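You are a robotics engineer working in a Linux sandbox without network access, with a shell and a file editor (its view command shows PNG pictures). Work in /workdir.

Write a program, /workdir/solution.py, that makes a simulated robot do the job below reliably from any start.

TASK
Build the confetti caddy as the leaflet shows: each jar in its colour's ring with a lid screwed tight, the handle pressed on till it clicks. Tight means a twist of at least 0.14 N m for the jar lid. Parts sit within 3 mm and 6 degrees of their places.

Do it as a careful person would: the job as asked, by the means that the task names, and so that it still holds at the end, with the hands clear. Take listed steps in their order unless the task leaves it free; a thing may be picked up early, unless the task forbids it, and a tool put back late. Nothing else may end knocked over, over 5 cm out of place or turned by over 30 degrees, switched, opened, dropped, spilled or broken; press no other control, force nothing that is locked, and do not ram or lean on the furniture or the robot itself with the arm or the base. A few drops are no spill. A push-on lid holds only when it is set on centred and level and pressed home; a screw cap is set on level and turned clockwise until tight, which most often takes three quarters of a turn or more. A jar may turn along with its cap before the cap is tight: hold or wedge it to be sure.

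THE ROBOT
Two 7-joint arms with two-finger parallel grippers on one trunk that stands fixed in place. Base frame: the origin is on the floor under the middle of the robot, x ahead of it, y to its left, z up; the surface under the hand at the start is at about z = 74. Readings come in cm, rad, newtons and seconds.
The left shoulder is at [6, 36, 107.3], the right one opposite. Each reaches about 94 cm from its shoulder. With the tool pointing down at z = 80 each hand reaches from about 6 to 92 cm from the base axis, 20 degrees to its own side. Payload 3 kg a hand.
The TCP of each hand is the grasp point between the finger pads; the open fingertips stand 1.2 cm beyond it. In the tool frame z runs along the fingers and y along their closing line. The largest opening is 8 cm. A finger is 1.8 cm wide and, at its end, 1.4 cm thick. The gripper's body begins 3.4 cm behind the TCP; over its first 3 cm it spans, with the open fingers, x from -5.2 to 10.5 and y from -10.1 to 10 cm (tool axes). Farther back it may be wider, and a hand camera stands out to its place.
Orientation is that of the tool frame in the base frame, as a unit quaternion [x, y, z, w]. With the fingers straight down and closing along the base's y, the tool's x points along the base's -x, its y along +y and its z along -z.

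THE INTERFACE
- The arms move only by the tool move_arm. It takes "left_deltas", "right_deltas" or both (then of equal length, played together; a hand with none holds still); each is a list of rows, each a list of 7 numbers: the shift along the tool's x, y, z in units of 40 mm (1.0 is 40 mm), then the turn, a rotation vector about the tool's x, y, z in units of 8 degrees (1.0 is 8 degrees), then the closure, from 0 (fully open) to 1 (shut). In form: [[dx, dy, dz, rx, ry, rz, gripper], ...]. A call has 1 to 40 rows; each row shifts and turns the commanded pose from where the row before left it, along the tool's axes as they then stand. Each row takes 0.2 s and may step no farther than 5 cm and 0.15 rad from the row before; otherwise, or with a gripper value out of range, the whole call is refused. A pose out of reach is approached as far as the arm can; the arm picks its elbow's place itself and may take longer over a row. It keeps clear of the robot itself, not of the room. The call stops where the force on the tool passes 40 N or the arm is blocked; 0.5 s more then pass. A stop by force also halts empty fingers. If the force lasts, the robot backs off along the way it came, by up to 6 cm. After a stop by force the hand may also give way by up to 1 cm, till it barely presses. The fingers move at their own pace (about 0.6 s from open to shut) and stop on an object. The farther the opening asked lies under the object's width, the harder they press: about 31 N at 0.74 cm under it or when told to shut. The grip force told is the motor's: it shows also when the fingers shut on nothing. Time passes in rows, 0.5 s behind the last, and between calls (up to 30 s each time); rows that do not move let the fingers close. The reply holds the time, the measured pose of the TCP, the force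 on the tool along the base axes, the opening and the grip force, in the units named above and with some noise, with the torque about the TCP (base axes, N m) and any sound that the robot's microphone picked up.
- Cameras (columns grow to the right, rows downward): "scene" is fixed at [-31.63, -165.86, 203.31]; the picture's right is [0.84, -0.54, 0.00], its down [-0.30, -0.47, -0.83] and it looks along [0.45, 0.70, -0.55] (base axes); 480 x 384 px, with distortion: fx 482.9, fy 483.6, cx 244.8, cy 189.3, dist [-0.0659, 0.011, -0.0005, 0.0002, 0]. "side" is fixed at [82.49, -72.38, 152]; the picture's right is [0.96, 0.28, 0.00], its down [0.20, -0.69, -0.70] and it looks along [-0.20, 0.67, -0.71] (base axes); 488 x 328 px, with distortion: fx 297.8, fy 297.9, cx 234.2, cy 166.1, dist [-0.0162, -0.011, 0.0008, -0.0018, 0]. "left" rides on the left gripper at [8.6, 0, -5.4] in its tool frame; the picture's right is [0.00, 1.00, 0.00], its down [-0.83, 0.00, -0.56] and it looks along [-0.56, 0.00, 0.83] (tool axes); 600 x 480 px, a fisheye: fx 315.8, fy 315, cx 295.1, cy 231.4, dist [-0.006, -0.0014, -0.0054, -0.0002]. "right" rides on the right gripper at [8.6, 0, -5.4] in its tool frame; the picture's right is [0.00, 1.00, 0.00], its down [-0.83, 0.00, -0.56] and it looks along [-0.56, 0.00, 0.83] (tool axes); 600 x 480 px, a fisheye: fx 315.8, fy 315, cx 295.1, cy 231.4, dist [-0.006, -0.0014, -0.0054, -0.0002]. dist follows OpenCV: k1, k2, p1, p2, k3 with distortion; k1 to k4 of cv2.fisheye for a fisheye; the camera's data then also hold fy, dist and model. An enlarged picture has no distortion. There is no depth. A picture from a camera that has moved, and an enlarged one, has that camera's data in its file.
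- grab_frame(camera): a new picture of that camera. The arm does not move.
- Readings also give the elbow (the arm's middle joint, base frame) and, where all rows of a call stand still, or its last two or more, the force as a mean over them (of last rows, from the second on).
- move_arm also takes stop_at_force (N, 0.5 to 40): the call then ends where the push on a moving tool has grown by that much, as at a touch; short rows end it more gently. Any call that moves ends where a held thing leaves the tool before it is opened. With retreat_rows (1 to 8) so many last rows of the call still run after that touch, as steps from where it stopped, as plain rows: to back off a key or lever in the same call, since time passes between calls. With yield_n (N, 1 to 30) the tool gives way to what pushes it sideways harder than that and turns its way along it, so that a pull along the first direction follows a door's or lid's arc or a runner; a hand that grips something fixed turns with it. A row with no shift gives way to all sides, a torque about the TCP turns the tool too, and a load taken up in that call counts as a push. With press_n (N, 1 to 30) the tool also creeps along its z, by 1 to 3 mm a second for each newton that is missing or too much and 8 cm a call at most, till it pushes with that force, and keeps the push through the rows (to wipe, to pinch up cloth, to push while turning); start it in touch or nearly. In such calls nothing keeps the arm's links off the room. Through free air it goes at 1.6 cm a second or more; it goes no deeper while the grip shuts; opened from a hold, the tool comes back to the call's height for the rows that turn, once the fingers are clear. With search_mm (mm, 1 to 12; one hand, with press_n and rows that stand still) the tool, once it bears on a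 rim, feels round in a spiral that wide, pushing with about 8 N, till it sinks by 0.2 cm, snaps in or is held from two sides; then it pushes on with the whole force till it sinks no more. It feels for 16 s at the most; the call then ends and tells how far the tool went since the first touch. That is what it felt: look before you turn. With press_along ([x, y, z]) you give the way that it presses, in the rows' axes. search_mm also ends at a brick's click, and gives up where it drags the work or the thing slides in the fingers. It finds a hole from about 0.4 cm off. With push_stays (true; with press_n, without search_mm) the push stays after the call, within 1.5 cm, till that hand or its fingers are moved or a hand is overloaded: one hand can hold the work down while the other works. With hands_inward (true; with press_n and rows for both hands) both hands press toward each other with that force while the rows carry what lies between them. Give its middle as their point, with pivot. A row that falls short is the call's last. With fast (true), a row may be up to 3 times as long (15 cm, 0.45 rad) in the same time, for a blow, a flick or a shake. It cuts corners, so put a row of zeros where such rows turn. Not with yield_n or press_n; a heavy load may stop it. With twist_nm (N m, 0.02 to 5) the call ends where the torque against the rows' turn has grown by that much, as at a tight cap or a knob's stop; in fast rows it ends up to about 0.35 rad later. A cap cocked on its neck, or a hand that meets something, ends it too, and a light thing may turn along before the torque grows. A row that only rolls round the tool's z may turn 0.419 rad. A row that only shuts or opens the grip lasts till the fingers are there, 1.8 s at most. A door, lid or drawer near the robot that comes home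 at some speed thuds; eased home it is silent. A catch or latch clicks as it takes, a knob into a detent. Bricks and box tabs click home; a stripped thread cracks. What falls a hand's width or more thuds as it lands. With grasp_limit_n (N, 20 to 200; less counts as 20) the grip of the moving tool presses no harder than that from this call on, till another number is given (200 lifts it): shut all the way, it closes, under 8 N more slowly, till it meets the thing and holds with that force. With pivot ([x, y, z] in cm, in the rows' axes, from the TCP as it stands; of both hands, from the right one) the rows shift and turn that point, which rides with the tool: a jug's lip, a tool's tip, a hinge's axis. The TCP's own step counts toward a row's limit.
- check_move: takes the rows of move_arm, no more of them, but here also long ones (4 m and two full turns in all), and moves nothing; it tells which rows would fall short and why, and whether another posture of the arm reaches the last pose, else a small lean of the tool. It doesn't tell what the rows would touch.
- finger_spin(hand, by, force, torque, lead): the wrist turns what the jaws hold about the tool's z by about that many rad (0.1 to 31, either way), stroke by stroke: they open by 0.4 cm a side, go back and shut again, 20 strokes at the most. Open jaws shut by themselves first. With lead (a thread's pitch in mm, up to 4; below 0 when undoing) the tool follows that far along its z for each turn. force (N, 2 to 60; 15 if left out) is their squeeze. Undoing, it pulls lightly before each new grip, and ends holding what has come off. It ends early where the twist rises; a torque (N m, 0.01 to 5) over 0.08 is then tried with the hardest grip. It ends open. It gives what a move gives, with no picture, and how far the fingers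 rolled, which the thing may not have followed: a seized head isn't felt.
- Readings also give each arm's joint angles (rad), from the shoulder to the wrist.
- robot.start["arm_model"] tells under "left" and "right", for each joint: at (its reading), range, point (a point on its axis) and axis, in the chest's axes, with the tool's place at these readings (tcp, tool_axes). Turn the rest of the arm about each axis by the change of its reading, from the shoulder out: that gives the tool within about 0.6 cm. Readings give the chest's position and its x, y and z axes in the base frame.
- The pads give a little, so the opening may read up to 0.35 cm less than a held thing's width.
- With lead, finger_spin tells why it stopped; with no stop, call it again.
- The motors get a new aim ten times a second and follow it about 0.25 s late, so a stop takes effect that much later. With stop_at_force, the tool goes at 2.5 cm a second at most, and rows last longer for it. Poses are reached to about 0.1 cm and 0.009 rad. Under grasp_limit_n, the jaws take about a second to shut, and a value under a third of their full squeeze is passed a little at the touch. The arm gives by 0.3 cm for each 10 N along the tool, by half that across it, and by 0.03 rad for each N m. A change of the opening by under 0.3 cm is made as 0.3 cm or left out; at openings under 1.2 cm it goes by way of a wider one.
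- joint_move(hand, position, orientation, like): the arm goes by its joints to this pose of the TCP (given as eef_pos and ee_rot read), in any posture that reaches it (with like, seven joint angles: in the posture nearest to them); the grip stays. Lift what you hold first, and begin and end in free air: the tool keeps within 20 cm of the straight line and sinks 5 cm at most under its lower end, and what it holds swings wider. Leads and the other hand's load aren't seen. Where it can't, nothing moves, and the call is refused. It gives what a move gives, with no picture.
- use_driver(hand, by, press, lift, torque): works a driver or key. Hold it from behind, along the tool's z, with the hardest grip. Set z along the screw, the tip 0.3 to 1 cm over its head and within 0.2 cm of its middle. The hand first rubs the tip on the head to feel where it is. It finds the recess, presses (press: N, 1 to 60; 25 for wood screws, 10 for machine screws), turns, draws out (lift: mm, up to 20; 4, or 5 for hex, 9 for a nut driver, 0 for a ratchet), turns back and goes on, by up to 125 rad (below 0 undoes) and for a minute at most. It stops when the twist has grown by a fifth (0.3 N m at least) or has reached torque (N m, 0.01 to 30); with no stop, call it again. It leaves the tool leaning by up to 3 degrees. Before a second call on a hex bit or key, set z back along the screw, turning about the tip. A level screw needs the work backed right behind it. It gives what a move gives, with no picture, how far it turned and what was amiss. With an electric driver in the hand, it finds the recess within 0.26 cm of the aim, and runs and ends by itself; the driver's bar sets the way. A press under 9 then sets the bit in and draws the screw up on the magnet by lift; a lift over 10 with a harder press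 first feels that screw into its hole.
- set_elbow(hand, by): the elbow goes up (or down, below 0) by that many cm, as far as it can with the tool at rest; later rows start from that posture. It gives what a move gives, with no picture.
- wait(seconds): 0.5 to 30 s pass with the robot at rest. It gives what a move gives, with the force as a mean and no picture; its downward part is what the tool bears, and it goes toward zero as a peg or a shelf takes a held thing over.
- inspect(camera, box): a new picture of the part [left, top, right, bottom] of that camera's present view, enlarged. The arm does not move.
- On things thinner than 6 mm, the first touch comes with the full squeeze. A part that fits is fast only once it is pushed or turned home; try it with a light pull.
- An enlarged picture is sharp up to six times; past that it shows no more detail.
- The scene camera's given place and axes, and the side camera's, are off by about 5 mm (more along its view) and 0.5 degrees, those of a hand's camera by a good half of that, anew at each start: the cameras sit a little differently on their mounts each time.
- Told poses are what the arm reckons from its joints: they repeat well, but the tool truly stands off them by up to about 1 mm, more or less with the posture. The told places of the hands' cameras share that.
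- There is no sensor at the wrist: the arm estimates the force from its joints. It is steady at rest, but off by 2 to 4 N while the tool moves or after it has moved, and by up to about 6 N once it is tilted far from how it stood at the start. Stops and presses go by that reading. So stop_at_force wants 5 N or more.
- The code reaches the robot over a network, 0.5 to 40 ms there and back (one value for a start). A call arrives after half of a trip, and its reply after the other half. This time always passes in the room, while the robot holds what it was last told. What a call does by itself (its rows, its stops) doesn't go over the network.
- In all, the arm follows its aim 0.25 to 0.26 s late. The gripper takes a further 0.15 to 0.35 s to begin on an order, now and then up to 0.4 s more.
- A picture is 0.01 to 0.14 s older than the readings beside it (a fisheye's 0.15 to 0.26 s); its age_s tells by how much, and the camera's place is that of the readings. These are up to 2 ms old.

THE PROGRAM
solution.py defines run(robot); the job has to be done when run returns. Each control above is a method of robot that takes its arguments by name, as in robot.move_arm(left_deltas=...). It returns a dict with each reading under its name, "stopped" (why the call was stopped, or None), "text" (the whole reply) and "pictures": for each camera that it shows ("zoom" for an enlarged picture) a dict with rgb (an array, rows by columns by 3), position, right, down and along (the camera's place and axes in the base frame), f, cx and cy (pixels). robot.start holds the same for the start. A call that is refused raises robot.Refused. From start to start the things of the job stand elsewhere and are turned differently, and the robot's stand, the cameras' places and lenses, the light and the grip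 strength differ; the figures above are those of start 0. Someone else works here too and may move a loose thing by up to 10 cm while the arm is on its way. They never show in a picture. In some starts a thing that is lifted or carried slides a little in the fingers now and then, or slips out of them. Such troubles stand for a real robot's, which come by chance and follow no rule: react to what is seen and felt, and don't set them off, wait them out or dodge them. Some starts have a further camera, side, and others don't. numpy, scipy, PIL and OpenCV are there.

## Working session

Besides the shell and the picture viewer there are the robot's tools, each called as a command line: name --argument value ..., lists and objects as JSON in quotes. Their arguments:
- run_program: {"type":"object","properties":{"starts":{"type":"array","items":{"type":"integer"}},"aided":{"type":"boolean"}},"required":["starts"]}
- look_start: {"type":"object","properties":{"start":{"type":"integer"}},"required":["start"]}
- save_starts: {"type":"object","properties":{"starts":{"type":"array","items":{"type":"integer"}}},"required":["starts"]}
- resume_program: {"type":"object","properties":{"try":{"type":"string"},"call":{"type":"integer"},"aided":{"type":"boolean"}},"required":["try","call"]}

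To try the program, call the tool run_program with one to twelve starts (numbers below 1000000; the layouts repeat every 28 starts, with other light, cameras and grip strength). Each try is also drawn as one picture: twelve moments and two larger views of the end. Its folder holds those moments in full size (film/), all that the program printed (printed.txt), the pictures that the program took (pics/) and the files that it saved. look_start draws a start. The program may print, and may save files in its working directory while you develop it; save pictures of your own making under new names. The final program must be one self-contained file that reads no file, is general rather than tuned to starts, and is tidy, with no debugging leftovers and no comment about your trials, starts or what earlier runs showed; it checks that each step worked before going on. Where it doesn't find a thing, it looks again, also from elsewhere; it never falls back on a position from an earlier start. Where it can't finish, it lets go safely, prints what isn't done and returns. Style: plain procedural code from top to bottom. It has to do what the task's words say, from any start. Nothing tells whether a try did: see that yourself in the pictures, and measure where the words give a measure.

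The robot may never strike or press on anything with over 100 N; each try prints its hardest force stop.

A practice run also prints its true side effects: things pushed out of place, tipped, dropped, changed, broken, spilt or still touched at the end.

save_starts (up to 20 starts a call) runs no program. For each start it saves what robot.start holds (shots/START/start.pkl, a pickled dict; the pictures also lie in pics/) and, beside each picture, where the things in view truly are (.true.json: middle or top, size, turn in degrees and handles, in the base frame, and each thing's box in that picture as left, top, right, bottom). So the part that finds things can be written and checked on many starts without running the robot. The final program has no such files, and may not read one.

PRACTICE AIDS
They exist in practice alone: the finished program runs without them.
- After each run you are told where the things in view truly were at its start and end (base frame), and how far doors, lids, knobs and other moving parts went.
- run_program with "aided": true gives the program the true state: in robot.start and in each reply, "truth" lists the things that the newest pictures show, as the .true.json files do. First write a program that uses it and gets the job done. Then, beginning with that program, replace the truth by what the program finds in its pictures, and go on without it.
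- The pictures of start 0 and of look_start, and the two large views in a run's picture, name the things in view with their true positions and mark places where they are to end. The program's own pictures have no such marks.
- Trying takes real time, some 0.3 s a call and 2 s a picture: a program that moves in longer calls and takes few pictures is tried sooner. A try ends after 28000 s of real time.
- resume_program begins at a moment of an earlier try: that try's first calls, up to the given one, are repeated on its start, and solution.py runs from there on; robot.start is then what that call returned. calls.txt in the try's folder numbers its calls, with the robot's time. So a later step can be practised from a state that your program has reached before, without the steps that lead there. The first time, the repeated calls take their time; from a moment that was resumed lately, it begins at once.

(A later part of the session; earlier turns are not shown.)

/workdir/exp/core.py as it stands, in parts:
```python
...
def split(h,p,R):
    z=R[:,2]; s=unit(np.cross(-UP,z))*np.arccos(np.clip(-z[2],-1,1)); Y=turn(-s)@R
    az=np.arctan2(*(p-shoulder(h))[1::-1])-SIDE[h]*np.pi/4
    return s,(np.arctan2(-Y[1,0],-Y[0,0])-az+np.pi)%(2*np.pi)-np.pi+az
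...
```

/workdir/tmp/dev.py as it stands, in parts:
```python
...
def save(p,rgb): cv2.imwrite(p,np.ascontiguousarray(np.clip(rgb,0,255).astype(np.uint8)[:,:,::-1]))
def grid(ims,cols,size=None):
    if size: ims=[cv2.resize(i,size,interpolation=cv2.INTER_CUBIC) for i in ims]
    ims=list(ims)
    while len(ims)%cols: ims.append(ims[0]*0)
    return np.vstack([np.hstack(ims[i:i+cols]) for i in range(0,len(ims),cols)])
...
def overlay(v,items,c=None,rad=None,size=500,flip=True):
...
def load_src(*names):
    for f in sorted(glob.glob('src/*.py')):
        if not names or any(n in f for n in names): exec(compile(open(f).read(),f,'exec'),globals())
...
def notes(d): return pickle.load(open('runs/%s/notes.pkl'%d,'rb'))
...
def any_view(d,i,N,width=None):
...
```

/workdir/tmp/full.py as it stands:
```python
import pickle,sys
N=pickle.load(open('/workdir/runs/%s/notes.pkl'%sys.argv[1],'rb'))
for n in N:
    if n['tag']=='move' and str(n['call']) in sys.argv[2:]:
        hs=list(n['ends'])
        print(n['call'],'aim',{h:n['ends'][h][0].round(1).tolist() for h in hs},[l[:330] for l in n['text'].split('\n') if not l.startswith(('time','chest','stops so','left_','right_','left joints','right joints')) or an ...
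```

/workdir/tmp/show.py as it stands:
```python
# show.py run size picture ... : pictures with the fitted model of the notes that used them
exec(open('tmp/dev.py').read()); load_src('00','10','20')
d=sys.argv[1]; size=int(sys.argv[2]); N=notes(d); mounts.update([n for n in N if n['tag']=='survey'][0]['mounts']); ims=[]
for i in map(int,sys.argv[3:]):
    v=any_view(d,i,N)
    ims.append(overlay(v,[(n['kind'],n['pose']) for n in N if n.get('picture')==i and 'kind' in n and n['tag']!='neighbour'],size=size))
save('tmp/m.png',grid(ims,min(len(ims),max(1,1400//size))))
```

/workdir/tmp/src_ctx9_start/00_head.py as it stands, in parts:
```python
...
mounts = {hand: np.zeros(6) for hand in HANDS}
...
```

View /workdir/tmp/m.png

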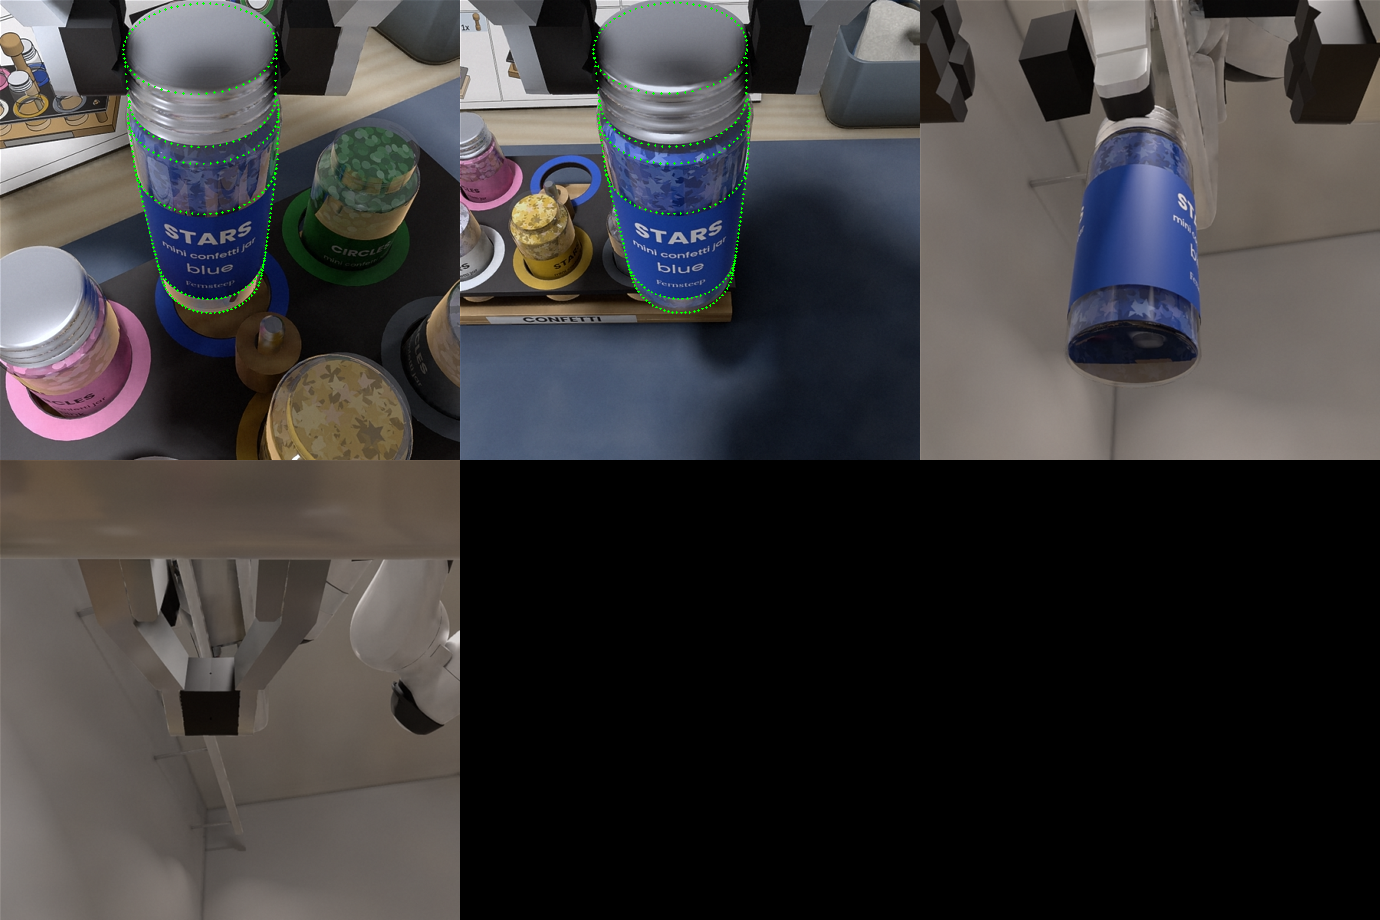

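```bash
cd /workdir && cat tmp/slips.py; python tmp/slips.py 029 030 031 032 033 2>&1 | cut -c1-200; ls runs | tail -60 | tr '\n' ' '
```

```text
import sys,glob,pickle,numpy as np,re
np.set_printoptions(precision=1,suppress=True,linewidth=200)
for pre in sys.argv[1:]:
  for f in sorted(glob.glob('runs/%s_start*/notes.pkl'%pre)):
    N=pickle.load(open(f,'rb')); lifts=0; out=[]
    for i,n in enumerate(N):
        if n['tag']=='way': w=n
        if n['tag']=='move' and n['options'].get('stop_at_force')==20: lifts+=1; t0=n['time']; p0=list(n['tools'].values())[0][0]
        if n['tag']=='move' and 'left the tool' in (n['stopped'] or ''):
            p=list(n['tools'].values())[0][0]; s=[m for m in N[i:] if m['tag']=='survey'][:1]
            out.append('\n   c%d lift %d %s t%.0f (+%.0f s) from %s at %s %s %s'%(n['call'],lifts,w['name'],n['time'],n['time']-t0,p0,p,re.findall('heard.*',n['text']),[(q['name'],q['pose'][0].round(1).tolist(),round(q['pose'][1][2,2],2)) for q in s[0]['parts'] if q['name']==w['name'] and not q['seat']] if s else ''))
    print(f[5:-10],'lifts',lifts,*out)
029_start0 lifts 2
029_start5 lifts 3
029_start7 lifts 3
030_start0 lifts 17 
   c122 lift 4 pillar t245 (+5 s) from [65.9 38.7 84.6] at [68.8 16.2 84.6] [] [('pillar', [67.7, 15.7, 75.6], np.float64(0.02))] 
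   c281 lift 11 gold jar t552 (+2 s) from [ 64.4 -23.   89.8] at [ 60.8 -23.   92. ] [] [('gold jar', [64.3, -23.0, 79.2], np.float64(1.0))]
030_start1 lifts 0
030_start4 lifts 18 
   c122 lift 4 pillar t210 (+4 s) from [70.8 33.9 84.5] at [73.2 16.2 84.6] [] [('pillar', [76.3, 18.7, 76.1], np.float64(0.36))]
030_start6 lifts 27
030_start8 lifts 29
030_start9 lifts 0
031_start1 lifts 12
031_start10 lifts 30
031_start11 lifts 28
031_start12 lifts 3
031_start2 lifts 31
031_start3 lifts 5
031_start5 lifts 5 
   c137 lift 5 pillar t230 (+5 s) from [70.9 38.6 84.5] at [73.1 24.4 84.6] [] [('pillar', [76.9, 27.5, 75.6], np.float64(0.01))]
031_start9 lifts 18 
   c426 lift 18 lid t827 (+0 s) from [77.3 -5.6 88.6] at [77.3 -5.6 88.6] [] [('lid', [66.2, -36.9, 75.4], np.float64(1.0)), ('lid', [58.9, -39.0, 75.4], np.float64(1.0)), ('lid', [53.1, -30.4, 75.1],
032_start1 lifts 27
032_start10 lifts 30 
   c724 lift 28 handle t1516 (+0 s) from [ 45.9 -21.5  79.2] at [ 45.9 -21.5  79.2] [] [('handle', [43.7, -19.5, 76.1], np.float64(0.07))]
032_start12 lifts 14
032_start13 lifts 27
032_start14 lifts 27
032_start15 lifts 28 
   c396 lift 17 lid t720 (+2 s) from [ 62.4 -35.2  82.3] at [ 63.3 -31.9  89.6] ['heard: thud'] [('lid', [53.5, -31.8, 75.6], np.float64(1.0)), ('lid', [63.2, -33.1, 75.6], np.float64(1.0)), ('lid', [
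032_start16 lifts 30 
   c555 lift 23 lid t1108 (+6 s) from [ 57.8 -51.5  82.1] at [ 59.7 -27.2  89.3] ['heard: thud'] [('lid', [59.4, -28.9, 75.4], np.float64(1.0))]
032_start9 lifts 31 
   c138 lift 5 pillar t226 (+2 s) from [66.  38.9 84.7] at [67.2 28.7 84.6] [] [('pillar', [66.9, 31.6, 77.5], np.float64(1.0))] 
   c715 lift 28 handle t1446 (+4 s) from [55.6 -0.1 82.6] at [58.4 -7.8 84.2] [] [('handle', [64.9, -9.3, 76.1], np.float64(0.07))]
033_start1 lifts 30
033_start12 lifts 26
033_start15 lifts 29 
   c719 lift 28 handle t1440 (+3 s) from [ 57.9 -18.7  87.8] at [63.4 -6.2 95.4] ['heard: thud'] [('handle', [61.6, -10.3, 78.8], np.float64(1.0))]
033_start20 lifts 30
033_start22 lifts 28
033_start24 lifts 29
033_start3 lifts 20 
   c61 lift 1 pillar t109 (+5 s) from [46.7 26.7 84.2] at [51.6 11.1 84.2] [] [('pillar', [59.4, 38.7, 77.1], np.float64(1.0)), ('pillar', [52.3, 40.0, 77.1], np.float64(1.0)), ('pillar', [55.9, 38.4,
   c98 lift 2 pillar t183 (+0 s) from [59.2 38.7 84.3] at [59.2 38.7 84.3] [] [('pillar', [59.4, 38.7, 77.2], np.float64(1.0)), ('pillar', [52.2, 40.0, 77.1], np.float64(1.0)), ('pillar', [55.9, 38.4,
   c565 lift 18 lid t1163 (+4 s) from [ 71.  -13.7  82.3] at [69.8 -6.1 89.4] ['heard: thud'] [('lid', [48.6, -18.8, 75.4], np.float64(1.0)), ('lid', [49.2, -25.1, 75.4], np.float64(1.0)), ('lid', [57
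   c623 lift 20 lid t1269 (+20 s) from [67.2 10.7 92. ] at [ 51.8   1.3 102.2] ['heard: thud'] [('lid', [48.7, -18.8, 75.5], np.float64(1.0)), ('lid', [49.2, -25.1, 75.4], np.float64(1.0)), ('lid', [5
033_start5 lifts 30 
   c530 lift 21 lid t1028 (+0 s) from [75.6 11.7 90.1] at [75.6 11.7 90.1] [] [('lid', [63.8, -31.9, 75.4], np.float64(1.0)), ('lid', [69.6, -31.2, 75.5], np.float64(1.0))]
018_start9 019_start0 019_start13 019_start5 019_start7 020_start7 021_start7 022_start0 022_start7 023_start0 024_start0 024_start7 025_start0 025_start7 026_start0 026_start13 026_start7 027_start7 028_start0 028_start5 028_start7 029_start0 029_start5 029_start7 030_start0 030_start1 030_start10 030_start11 030_start12 030_start2 030_start3 030_start4 030_start5 030_start6 030_start8 030_start9 031_start1 031_start10 031_start11 031_start12 031_start2 031_start3 031_start5 031_start9 032_start1 032_start10 032_start12 032_start13 032_start14 032_start15 032_start16 032_start9 033_start1 033_start12 033_start15 033_start20 033_start22 033_start24 033_start3 033_start5 
```

```bash
cd /workdir && cat > tmp/tr.py <<'E'
# tr.py RUN name lo hi : truth of one thing beside the notes' poses
import sys,pickle,numpy as np
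np.set_printoptions(precision=2,suppress=True,linewidth=200)
N=pickle.load(open('runs/%s/notes.pkl'%sys.argv[1],'rb')); name=sys.argv[2]; lo,hi=map(int,sys.argv[3:5])
for n in N:
    if lo<=n['call']<=hi and n['tag'] in('hold','refit','seated','mark','touch','survey'):
        T=[t for t in n['truth'] or [] if name in t[0]]
        poses=[n['pose']] if 'pose' in n and (name in n.get('kind','') or n['tag']=='mark') else [p['pose'] for p in n.get('parts',[]) if name in p['name']]
        for p,R in poses:
            T2=sorted(T,key=lambda t:np.linalg.norm(t[1]-p))[:1]
            print(n['call'],n['tag'],p,'axis',R[:,2],'tilt %.1f'%np.degrees(np.arccos(R[2,2].clip(-1,1))),[t[1:] for t in T2])
E
python tmp/tr.py 033_start12 pen 620 915; python tmp/show.py 033_start12 460 213 215 216 217 231 232
```

```text
625 refit [53.63 33.6  80.45] axis [0. 0. 1.] tilt 0.0 [([53.6, 33.5, 80.4], -90.0, 0)]
627 refit [53.61 33.57 80.48] axis [0. 0. 1.] tilt 0.0 [([53.6, 33.5, 80.4], -90.0, 0)]
632 hold [53.6  33.62 86.44] axis [-0.01 -0.01  1.  ] tilt 0.5 [([53.6, 33.5, 86.3], -90.0, 0)]
634 hold [ 68.72 -14.81  88.39] axis [-0.  0.  1.] tilt 0.1 [([68.6, -14.8, 88.3], -165.0, 1)]
635 mark [ 68.59 -14.92  80.28] axis [0. 0. 1.] tilt 0.0 [([68.6, -14.8, 88.3], -165.0, 1)]
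653 hold [ 68.51 -14.87  87.2 ] axis [ 0. -0.  1.] tilt 0.1 [([68.3, -14.9, 87.1], -162.0, 2)]
656 hold [53.56 33.53 85.47] axis [0. 0. 1.] tilt 0.1 [([53.4, 33.6, 85.4], 154.0, 2)]
661 refit [53.62 33.77 82.47] axis [0. 0. 1.] tilt 0.0 [([55.6, 31.9, 81.1], 152.0, 30)]
684 survey [56.04 31.74 80.68] axis [ 0.69 -0.44  0.57] tilt 55.1 [([55.6, 31.9, 81.1], 152.0, 30)]
690 refit [56.13 31.63 80.68] axis [ 0.65 -0.48  0.59] tilt 53.7 [([55.6, 31.9, 81.1], 152.0, 30)]
692 refit [56.58 31.31 80.69] axis [ 0.65 -0.49  0.57] tilt 54.9 [([55.6, 31.9, 81.1], 152.0, 30)]
826 survey [54.42 32.84 78.68] axis [ 0.6  -0.35  0.72] tilt 44.1 [([55.6, 31.9, 81.1], 152.0, 30)]
831 refit [54.64 32.72 78.68] axis [ 0.55 -0.41  0.73] tilt 43.0 [([55.6, 31.9, 81.1], 152.0, 30)]
833 refit [55.03 32.48 78.7 ] axis [ 0.55 -0.42  0.72] tilt 43.8 [([55.6, 31.9, 81.1], 152.0, 30)]
861 survey [56.06 31.69 80.79] axis [ 0.67 -0.44  0.59] tilt 53.7 [([55.6, 31.9, 81.1], 152.0, 31)]
866 refit [56.04 31.66 80.78] axis [ 0.63 -0.47  0.61] tilt 52.1 [([55.6, 31.9, 81.1], 152.0, 31)]
868 refit [56.05 31.65 80.77] axis [ 0.62 -0.47  0.63] tilt 50.9 [([55.6, 31.9, 81.1], 152.0, 31)]
898 survey [56.05 31.69 80.72] axis [ 0.68 -0.45  0.58] tilt 54.5 [([55.6, 31.9, 81.1], 152.0, 31)]
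903 refit [56.1  31.59 80.72] axis [ 0.64 -0.47  0.6 ] tilt 52.8 [([55.6, 31.9, 81.1], 152.0, 31)]
905 refit [56.71 31.12 80.73] axis [ 0.6  -0.47  0.65] tilt 49.5 [([55.6, 31.9, 81.1], 152.0, 31)]
```

View /workdir/tmp/m.png

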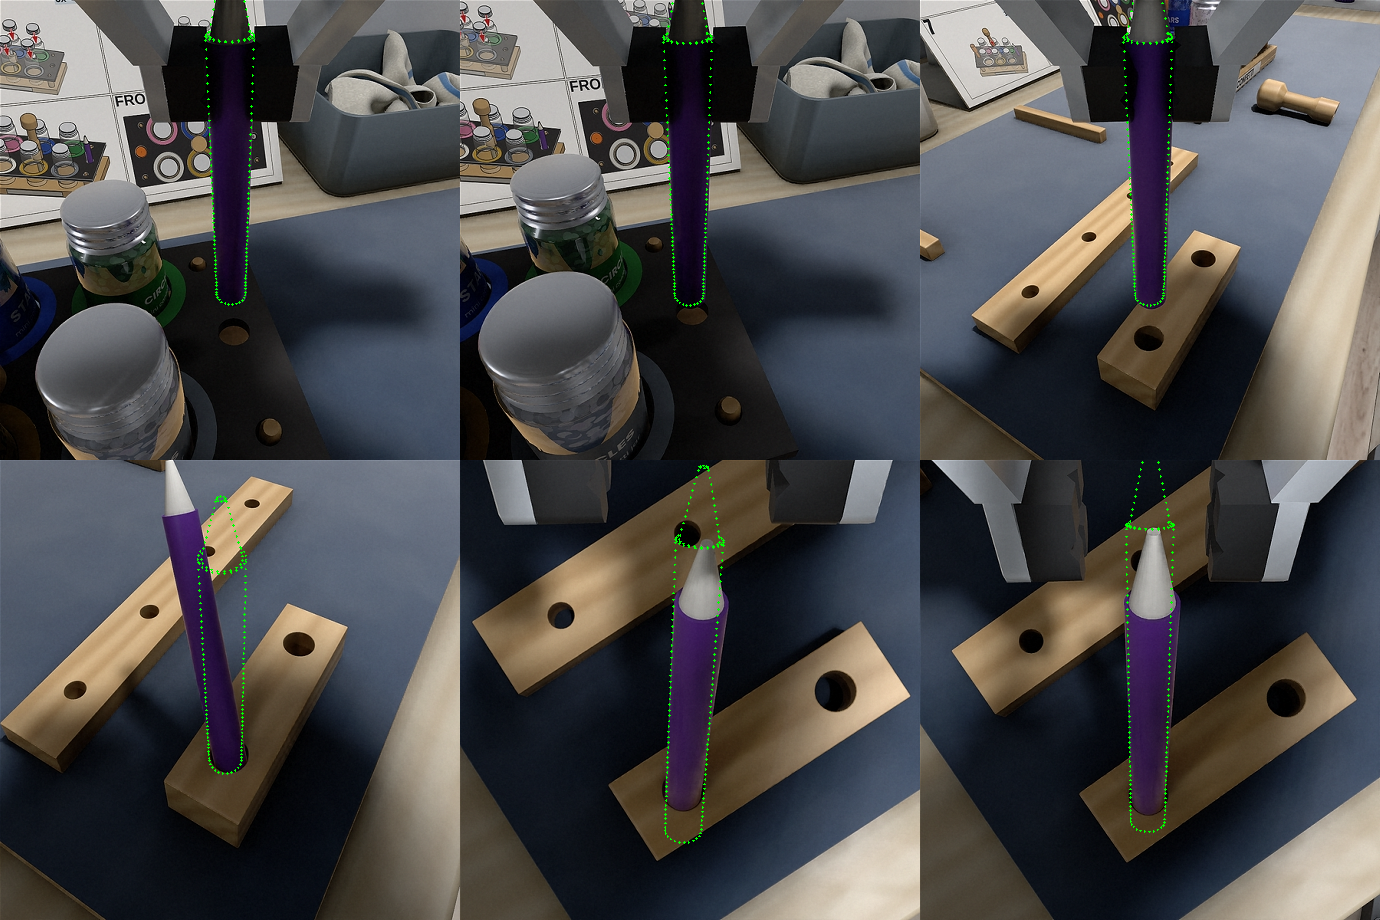

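```bash
cd /workdir && cat > tmp/se2.py <<'E'
import sys,glob,pickle,numpy as np,collections
S=collections.defaultdict(list)
for pre in sys.argv[1:]:
  for f in sorted(glob.glob('runs/%s_start*/notes.pkl'%pre)):
    N=pickle.load(open(f,'rb')); cur=None
    for n in N:
        if n['tag']=='touch':
            cur=[round(float(n['left']),2)]; name=n['name'] or 'rest'; k='pillar' if 'pillar' in name else name.split()[-1]; S[k].append((f[5:-10],n['call'],cur))
        if n['tag']=='search': cur.append(round(float(n['left']),2))
for k,v in S.items():
    print(k,len(v),'searched',sum(len(c)>1 for *_,c in v),'first lefts',np.percentile([c[0] for *_,c in v if len(c)==1] or [0],[0,5,50,95,100]).round(2))
    print('   ','; '.join('%s c%d %s'%(a.replace('_start','_'),b,c) for a,b,c in v if len(c)>(1 if k in('pen','scoop','handle') else 2) or abs(c[-1])>.4))
E
python tmp/se2.py 031 032 033
```

```text
rest 57 searched 0 first lefts [-0.61 -0.2  -0.01  0.18  2.  ]
    031_9 c63 [-0.54]; 032_16 c690 [-0.61]; 033_12 c658 [2.0]
pillar 96 searched 22 first lefts [-0.08 -0.05  0.03  0.1   0.2 ]
    033_3 c234 [0.43, 0.43, 0.43, 0.43, 0.42]
plate 21 searched 1 first lefts [-0.01  0.01  0.06  0.19  0.34]
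    
jar 236 searched 8 first lefts [-0.33 -0.08  0.    0.16  0.33]
    032_1 c576 [3.62, 3.53, 3.38, 3.26, 3.28]; 032_1 c597 [3.3, 3.36, 3.39, 3.4, 3.44]; 032_1 c909 [3.48, 3.15, 3.1, 3.11, 3.08]; 032_12 c448 [2.7, 2.68, 2.65, 2.61, 2.6]; 032_12 c469 [0.88, 0.73, 0.73, 0.71, 0.7]; 033_15 c386 [4.85, 4.85, 4.86, 2.67, 2.65, 2.61, 2.62, 2.6]; 033_24 c331 [3.56, 3.58, 3.61, 3.63, 3.57, 0.2]
lid 107 searched 24 first lefts [-0.06 -0.03  0.06  0.18  0.26]
    031_9 c356 [0.66, 0.58, -0.08]; 033_1 c591 [0.77, 0.69, 0.02]
scoop 15 searched 2 first lefts [-0.07 -0.06  0.    0.05  0.09]
    031_11 c674 [0.99, 0.05]; 032_9 c678 [1.05, 0.05]
pen 15 searched 3 first lefts [-0.08 -0.06  0.01  0.12  0.18]
    033_1 c667 [1.01, -0.01]; 033_12 c637 [1.03, 1.02, 1.01, 1.01, 0.99]; 033_5 c753 [1.05, 0.05]
handle 13 searched 6 first lefts [0.12 0.13 0.16 0.22 0.23]
    031_11 c736 [1.39, 0.04]; 032_10 c786 [1.38, 0.13]; 032_9 c837 [1.42, 0.14]; 033_20 c803 [1.45, 0.17]; 033_24 c766 [1.3, 0.0]; 033_5 c796 [1.37, -0.01]
```

```bash
cd /workdir && python tmp/notes.py 033_start15 350 412 | grep -v "neighbour\| move " | cut -c1-200;  python tmp/tr.py 033_start15 jar 360 412 | cut -c1-150; echo; python tmp/notes.py 033_start24 316 345 | grep -v "neighbour\| move " | cut -c1-200; python tmp/tr.py 033_start24 jar 316 345 | cut -c1-150
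```

```text
350 620s hold lid d[-0.04 -0.   -0.04] 1.3° q0.76 seen0.79 pic131 [0.65 0.65 0.67 0.68 0.76 0.7 ]
351 620s caddy plate d[0.23 0.39 0.07] 0.0° q0.73 seen0.35 pic132 err[ 0.07  0.2  -0.77]
351 620s mark jar d[ 0.02 -0.03 -0.  ] 0.0° q0.70 seen1.00 pic132 err[0.09 0.12 0.03]
353 624s touch blue lid left 0.02
354 632s stroke stroke=4.4 drop=0.2
356 635s hold closed jar d[-0.11  0.12  0.03] 1.6° q0.64 seen0.90 pic133 err[-0.11  0.17  0.16] [0.46 0.64 0.5  0.56 0.56]
358 639s hold closed jar d[0. 0. 0.] 0.0° q0.69 seen0.86 pic134 err[-0.19  0.17  0.24] [0.69 0.7  0.7  0.71 0.61]
367 682s spin text=], [0.0, 1.0, 0.0], [0.0, 0.0, 1.0]]
fingers rolled: 2.007
strokes: 3
stopped: the twist at the wrist rose to the torque asked for stopped=the twist at the wrist rose to the torque asked for
369 686s spun name=blue jar
373 691s hold closed jar d[-0.01  0.28 -0.04] 9.1° q0.74 seen0.57 pic137 err[-0.06  0.39  0.11] [0.29 0.4  0.55 0.67 0.74 0.6 ]
373 691s spun name=blue jar
380 707s hold closed jar d[ 0.59  0.29 -0.53] 5.8° q0.53 seen0.90 pic138 err[ 0.45 -0.05 -0.24] [0.22 0.24 0.53 0.47 0.52 0.53]
382 711s hold closed jar d[0. 0. 0.] 0.0° q0.48 seen0.94 pic139 err[ 0.36  0.21 -0.25] [0.48 0.57 0.6  0.73 0.73 0.66]
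383 711s caddy plate d[-0.09 -0.04  0.02] 0.0° q0.94 seen0.44 pic140 err[-0.12  0.06 -0.75]
383 711s mark ring d[-0.03  0.01  0.  ] 0.0° q0.83 seen0.42 pic140
386 716s touch blue jar left 4.85
388 720s search blue jar left 4.85
390 723s search blue jar left 4.86
392 729s search blue jar left 2.67
395 734s search blue jar left 2.65
398 739s search blue jar left 2.61
401 743s search blue jar left 2.62
404 748s search blue jar left 2.60
404 748s trouble text=the blue jar did not go home
408 751s hold closed jar d[-0.63 -0.45  0.83] 11.2° q0.68 seen0.93 pic141 err[-0.02  0.1  -0.  ] [0.26 0.29 0.48 0.68 0.52]
411 758s hold closed jar d[-0.12  0.03 -0.07] 0.7° q0.72 seen0.77 pic142 err[ 0.03  0.13 -0.06] [0.53 0.72 0.72 0.7  0.67 0.59]
412 758s caddy plate d[-0.17  0.02 -0.  ] 0.0° q0.85 seen0.37 pic143 err[-0.09  0.19 -0.75]
412 758s mark ring d[0.02 0.   0.  ] 0.0° q0.99 seen0.48 pic143
373 hold [55.04 -0.71 97.01] axis [0.02 0.16 0.99] tilt 9.2 [([55.1, -1.1, 96.9], 48.0, 1)]
380 hold [55.55 -0.55 96.46] axis [-0.06  0.1   0.99] tilt 6.5 [([55.1, -0.5, 96.7], 47.0, 5)]
382 hold [72.16  5.21 87.15] axis [0. 0. 1.] tilt 0.3 [([71.8, 5.0, 87.4], 77.0, 3)]
383 mark [72.25  5.68 80.25] axis [0. 0. 1.] tilt 0.0 [([72.4, 11.7, 81.0], -165.0, 0)]
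408 hold [71.88  5.9  89.4 ] axis [0.13 0.12 0.98] tilt 10.4 [([71.9, 5.8, 89.4], 70.0, 10)]
411 hold [72.03  5.33 87.14] axis [0.01 0.   1.  ] tilt 0.7 [([72.0, 5.2, 87.2], -3.0, 1)]
412 mark [72.13  5.67 80.25] axis [0. 0. 1.] tilt 0.0 [([72.3, 11.7, 81.0], -166.0, 0)]

319 634s refit jar d[-0.08  0.02  0.01] 3.1° q0.62 seen1.00 pic124 err[ 0.01 -0.04 -0.05]
321 635s refit jar d[-0.02  0.    0.03] 0.3° q0.65 seen1.00 pic125 err[-0.01 -0.04 -0.03]
326 645s hold jar d[0.07 0.   0.07] 1.2° q0.74 seen0.93 pic126 err[-0.05 -0.05  0.04] [0.51 0.73 0.74 0.73 0.71 0.69]
328 652s hold jar d[0. 0. 0.] 0.0° q0.69 seen0.93 pic127 err[-0.04 -0.04  0.  ] [0.69 0.74 0.75 0.76 0.77 0.75]
329 652s caddy plate d[ 0.09 -0.02 -0.01] 0.0° q0.34 seen0.17 pic128 err[ 0.06 -0.08 -0.78]
329 652s mark ring d[ 0.02 -0.08 -0.  ] 0.0° q0.95 seen0.69 pic128
331 657s touch blue jar left 3.56
333 660s search blue jar left 3.58
335 664s search blue jar left 3.61
337 667s search blue jar left 3.63
339 671s search blue jar left 3.57
341 678s search blue jar left 0.20
344 680s refit jar d[ 0.34 -0.43 -0.11] 0.3° q0.70 seen1.00 pic129 err[ 0.02 -0.13  0.1 ]
344 680s seated blue jar d[ 0.06 -0.24  0.08] 0.0° err[-0.04  0.11  0.02]
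344 680s done name=blue jar
344 680s way lid left cost 1.2 0/30>0/0 to pink lid arc 20 h0.7
319 refit [ 53.21 -15.34  76.65] axis [-0.77  0.64  0.06] tilt 86.4 [([53.2, -15.3, 76.7], -129.0, 90)]
321 refit [ 53.19 -15.34  76.67] axis [-0.77  0.64  0.07] tilt 86.1 [([53.2, -15.3, 76.7], -129.0, 90)]
326 hold [ 53.25 -15.35  82.64] axis [-0.78  0.62  0.07] tilt 86.1 [([53.3, -15.3, 82.6], -128.0, 90)]
328 hold [67.16  5.46 87.1 ] axis [0.   0.01 1.  ] tilt 0.6 [([67.2, 5.5, 87.1], -161.0, 4)]
329 mark [67.28  5.43 80.22] axis [0. 0. 1.] tilt 0.0 [([67.2, -0.5, 81.0], 112.0, 0)]
344 refit [67.32  5.27 81.1 ] axis [-0.  0.  1.] tilt 0.0 [([67.3, 5.4, 81.0], -163.0, 0)]
```

```bash
cd /workdir && cat > tmp/c1.py <<'E'
exec(open('tmp/dev.py').read()); load_src('00','10','20')
d=sys.argv[1]; N=notes(d); mounts.update([n for n in N if n['tag']=='survey'][0]['mounts']); ims=[]
for i in map(int,sys.argv[2:]):
    v=any_view(d,i,N)
    for n in N:
        if n.get('picture')==i and n['tag']=='hold':
            ims+=[overlay(v,[(n['kind'],n[k])],size=460) for k in('before','pose')]
save('tmp/m.png',grid(ims,3))
E
python tmp/c1.py 033_start15 137 138 139
```

```text
(no output)
```

View /workdir/tmp/m.png

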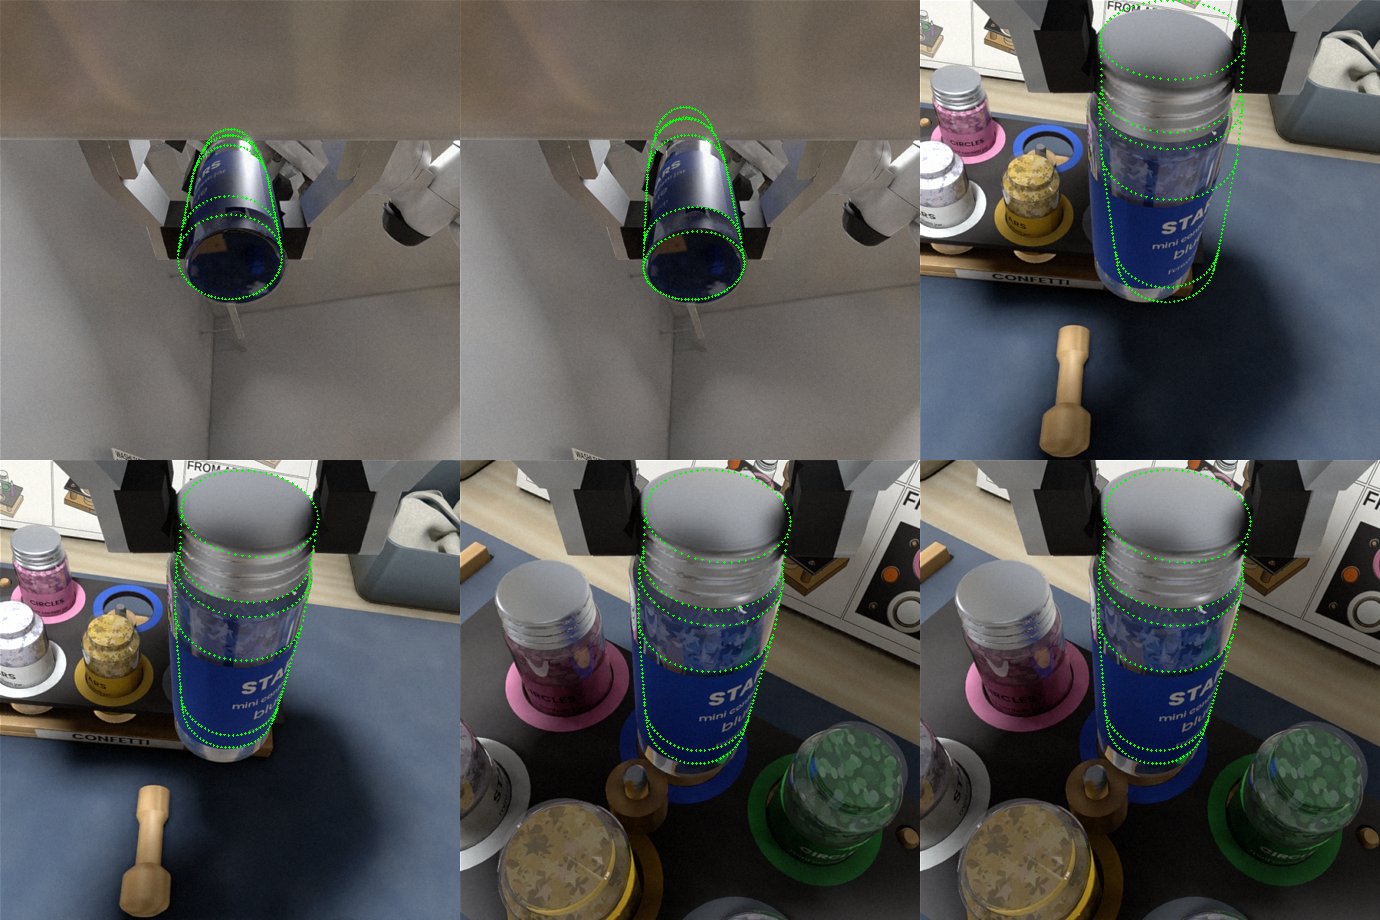

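```bash
cd /workdir && cat > tmp/c2.py <<'E'
import sys,glob,pickle,numpy as np
np.set_printoptions(precision=2,suppress=True,linewidth=200)
rows=[]
for pre in sys.argv[1:]:
  for f in sorted(glob.glob('runs/%s_start*/notes.pkl'%pre)):
    N=pickle.load(open(f,'rb'))
    for i,n in enumerate(N):
        if n['tag']=='spin':
            before=[m for m in N[:i] if m['tag']=='hold'][-1]; after=[m for m in N[i:] if m['tag']=='hold'][:3]
            def tr(m):
                T=[t for t in m['truth'] if 'confetti jar' in t[0] and t[1] is not None]
                t=min(T,key=lambda t:np.linalg.norm(t[1]-m['pose'][0])); return np.array(t[1]),t[3]
            try: (a,ta),(b,tb),(c,tc)=tr(before),tr(after[0]),tr(after[1])
            except Exception as e: continue
            rows.append((f[5:-10],n['call'],b-a,ta,tb,tc,np.degrees(np.arccos(after[0]['pose'][1][2,2]))))
D=np.array([r[2] for r in rows]); ok=np.linalg.norm(D,axis=1)<3
print(len(rows),'shift pct',np.percentile(abs(D[ok]),[50,90,99],axis=0)); print('tilt',[np.percentile([r[k] for r in rows],[50,90,99]) for k in (3,4,5)])
for r in rows:
    if np.linalg.norm(r[2])>.4 or max(r[4:])>2.5: print(r)
E
python tmp/c2.py 031 032 033
```

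```text
105 shift pct [[0.  0.  0. ]
 [0.1 0.1 0.1]
 [0.2 0.1 0.1]]
tilt [array([0.  , 1.  , 2.96]), array([1.  , 1.6 , 2.96]), array([1.  , 2.  , 2.96])]
('031_start9', 381, array([ 0.2, -0.1,  0. ]), 3, 3, 2, np.float64(1.01517827188183))
('032_start15', 556, array([0., 0., 0.]), 3, 1, 3, np.float64(1.4117943909645423))
('033_start15', 367, array([-0.1,  0.1,  0.1]), 0, 1, 5, np.float64(9.16919054166639))
('033_start15', 627, array([-0.1,  0. ,  0.1]), 1, 4, 1, np.float64(0.21522827778927028))
```

```bash
cd /workdir && f() { python tmp/notes.py "$@" | grep -v "neighbour\|caddy" | cut -c1-190; }; f 033_start3 168 250 | grep -v " move "; echo; f 033_start3 362 380; python tmp/full.py 033_start3 374 375 | cut -c1-500; echo; f 033_start20 236 252; python tmp/full.py 033_start20 246 247 | cut -c1-500
```

```text
169 311s refit pillar d[0.01 0.01 0.  ] 1.1° q0.64 seen1.00 pic73 err[-0.01 -0.02 -0.08]
169 311s seated pillar 2 d[-0.04 -0.    0.06] 0.0° err[ 0.03 -0.02 -0.13]
169 311s done name=pillar 2
169 311s way pillar left cost 2.9 29/14>30/90 to pillar 3 arc 5 h1.1
173 316s refit pillar d[-0.04  0.03  0.  ] 0.0° q0.74 seen1.00 pic75 err[-0.09 -0.02 -0.05]
175 317s refit pillar d[-0.01  0.    0.  ] 0.0° q0.77 seen1.00 pic76 err[-0.1  -0.02 -0.04]
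180 326s hold pillar d[-0.02  0.03  0.01] 0.3° q0.79 seen0.66 pic77 err[-0.11  0.05 -0.01] [0.74 0.79 0.76 0.79 0.76 0.72]
182 334s hold pillar d[-0.04  0.03  0.  ] 2.1° q0.65 seen0.70 pic78 err[-0.09 -0.08 -0.01] [0.41 0.52 0.65 0.67 0.6  0.62]
183 334s mark pin hole d[-0.05  0.06  0.  ] 0.0° q0.98 seen0.79 pic79
185 338s touch pillar 3 left 0.93
188 346s search pillar 3 left 0.04
191 349s refit pillar d[ 0.19 -0.59 -0.  ] 0.4° q0.26 seen1.00 pic80 err[ 0.11 -0.74 -0.01]
191 349s trouble text=the pillar did not stay where it was put
217 373s refit pillar d[ 0.01 -0.01  0.01] 0.0° q0.60 seen1.00 pic92 err[ 0.08 -0.09 -0.09]
217 373s refit pillar d[-0.01 -0.02 -0.  ] 0.0° q0.57 seen1.00 pic92 err[ 0.04  0.   -0.09]
217 373s survey [63.81 10.44 76.51] pillar* pillar* plate scoop pen pink j blue j green  gold j silver white  lid lid lid lid lid lid handle pillar* pillar
217 373s way pillar right cost 7.9 23/108>67/164 to pillar 4 arc 4 h0.5
222 414s refit pillar d[ 0.14 -0.13 -0.01] 0.4° q0.87 seen1.00 pic94 err[ 0.2  -0.16  0.01]
224 415s refit pillar d[-0.03  0.05 -0.02] 0.1° q0.83 seen1.00 pic95 err[ 0.17 -0.11 -0.02]
229 423s hold pillar d[-0.15  0.51 -0.5 ] 11.1° q0.87 seen0.63 pic96 err[-0.16  0.41 -0.54] [0.27 0.52 0.53 0.87 0.64 0.73]
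231 430s hold pillar d[0. 0. 0.] 0.0° q0.62 seen0.81 pic97 err[ 0.41 -0.08 -0.5 ] [0.62 0.63 0.67 0.65 0.66 0.65]
232 430s mark pin hole d[-0.24 -0.24  0.  ] 0.0° q0.00 seen0.00 pic98
234 434s touch pillar 4 left 0.43
237 439s search pillar 4 left 0.43
240 443s search pillar 4 left 0.43
243 448s search pillar 4 left 0.43
246 452s search pillar 4 left 0.42
249 454s refit pillar d[-0.06 -0.18  0.  ] 0.4° q0.34 seen1.00 pic99
249 454s trouble text=the pillar did not stay where it was put

364 685s refit plate d[0.02 0.01 0.03] 0.2° q0.94 seen1.00 pic149 err[ 0.02 -0.02 -0.9 ]
364 685s seated well plate d[0.12 0.03 0.02] 0.3° err[-0.09 -0.05 -0.92]
364 685s done name=well plate
364 685s way pink jar right cost 0.7 15/-30>14/15 to pink jar arc 10 h4.7
370 698s refit jar d[-0.02  0.04 -0.02] 0.0° q0.79 seen1.00 pic151 err[ 0.01 -0.05 -0.09]
372 700s refit jar d[ 0.02 -0.01 -0.04] 0.0° q0.73 seen1.00 pic152 err[ 0.03 -0.07 -0.12]
375 704s move {'right': [0.04, 0.0, 0.23]} {} stopped in row 1 (right hand): the force on the tool passed its limit at 40 N (the reading
377 708s hold jar d[ 0.05 -0.11  0.09] 0.1° q0.65 seen0.91 pic153 err[-0.02 -0.05 -0.08] [0.37 0.65 0.65 0.63 0.64 0.58]
379 714s hold jar d[0. 0. 0.] 0.0° q0.58 seen0.89 pic154 err[ 0.04 -0.11 -0.07] [0.58 0.63 0.65 0.64 0.61 0.49]
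380 714s mark ring d[0.01 0.03 0.  ] 0.0° q0.98 seen0.62 pic155
374 aim {'right': [63.4, -21.2, 83.8]} ['right_eef_pos: [63.35, -21.27, 83.77]', 'right_ee_rot: [0.257, 0.957, -0.034, 0.128]', 'right_ft_force: [0.3, -0.4, 0.9]', 'right_gripper_width: 4.17', 'right_joint angles: [0.642, 0.48, -0.365, 2.19, -0.105, 0.325, 0.951]']
375 aim {'right': [63.4, -21.3, 83.8]} ['right_eef_pos: [63.39, -21.27, 84.0]', 'right_ee_rot: [0.258, 0.957, -0.034, 0.128]', 'right_ft_force: [-1.7, 0.6, 1.3]', 'right_gripper_width: 2.78', 'right_joint angles: [0.642, 0.476, -0.367, 2.189, -0.105, 0.332, 0.951]', 'stopped in row 1 (right hand): the force on the tool passed its limit at 40 N (the readings are from after the stop); the commanded pose is now the measured one']

238 399s refit jar d[-0.04  0.   -0.01] 0.4° q0.68 seen1.00 pic97 err[-0.01  0.02 -0.01]
238 399s seated pink jar d[0.06 0.01 0.08] 0.0° err[-0.07  0.01 -0.09]
238 399s done name=pink jar
238 399s way blue jar left cost 0.7 15/0>14/-44 to blue jar arc 9 h4.7
242 404s refit jar d[ 0.01  0.1  -0.06] 0.0° q0.78 seen1.00 pic99 err[-0.09  0.03 -0.2 ]
244 405s refit jar d[ 0.02  0.03 -0.02] 0.0° q0.74 seen1.00 pic100 err[-0.06  0.06 -0.22]
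247 409s move {'left': [0.0, -0.05, 0.32]} {} stopped in row 1 (left hand): the force on the tool passed its limit at 40 N (the readings
249 413s hold jar d[0.13 0.02 0.14] 0.3° q0.65 seen0.95 pic101 err[-0.01 -0.05 -0.11] [0.26 0.65 0.66 0.68 0.67 0.66]
251 419s hold jar d[0. 0. 0.] 0.0° q0.61 seen0.92 pic102 err[-0.06  0.02 -0.1 ] [0.61 0.61 0.62 0.61 0.56 0.61]
252 419s mark ring d[0.03 0.01 0.  ] 0.0° q0.99 seen0.48 pic103
246 aim {'left': [70.8, -7.3, 83.7]} ['left_eef_pos: [70.71, -7.26, 83.67]', 'left_ee_rot: [0.001, 0.992, 0.001, 0.129]', 'left_ft_force: [0.6, 0.2, 2.6]', 'left_gripper_width: 4.19', 'left_joint angles: [0.691, 0.918, -0.11, 1.346, -0.106, 0.675, 0.709]']
247 aim {'left': [70.7, -7.3, 83.7]} ['left_eef_pos: [70.71, -7.31, 83.99]', 'left_ee_rot: [0.001, 0.992, 0.0, 0.13]', 'left_ft_force: [0.8, 0.6, 0.4]', 'left_gripper_width: 2.78', 'left_joint angles: [0.691, 0.911, -0.11, 1.349, -0.105, 0.677, 0.707]', 'stopped in row 1 (left hand): the force on the tool passed its limit at 40 N (the readings are from after the stop); the commanded pose is now the measured one']
```

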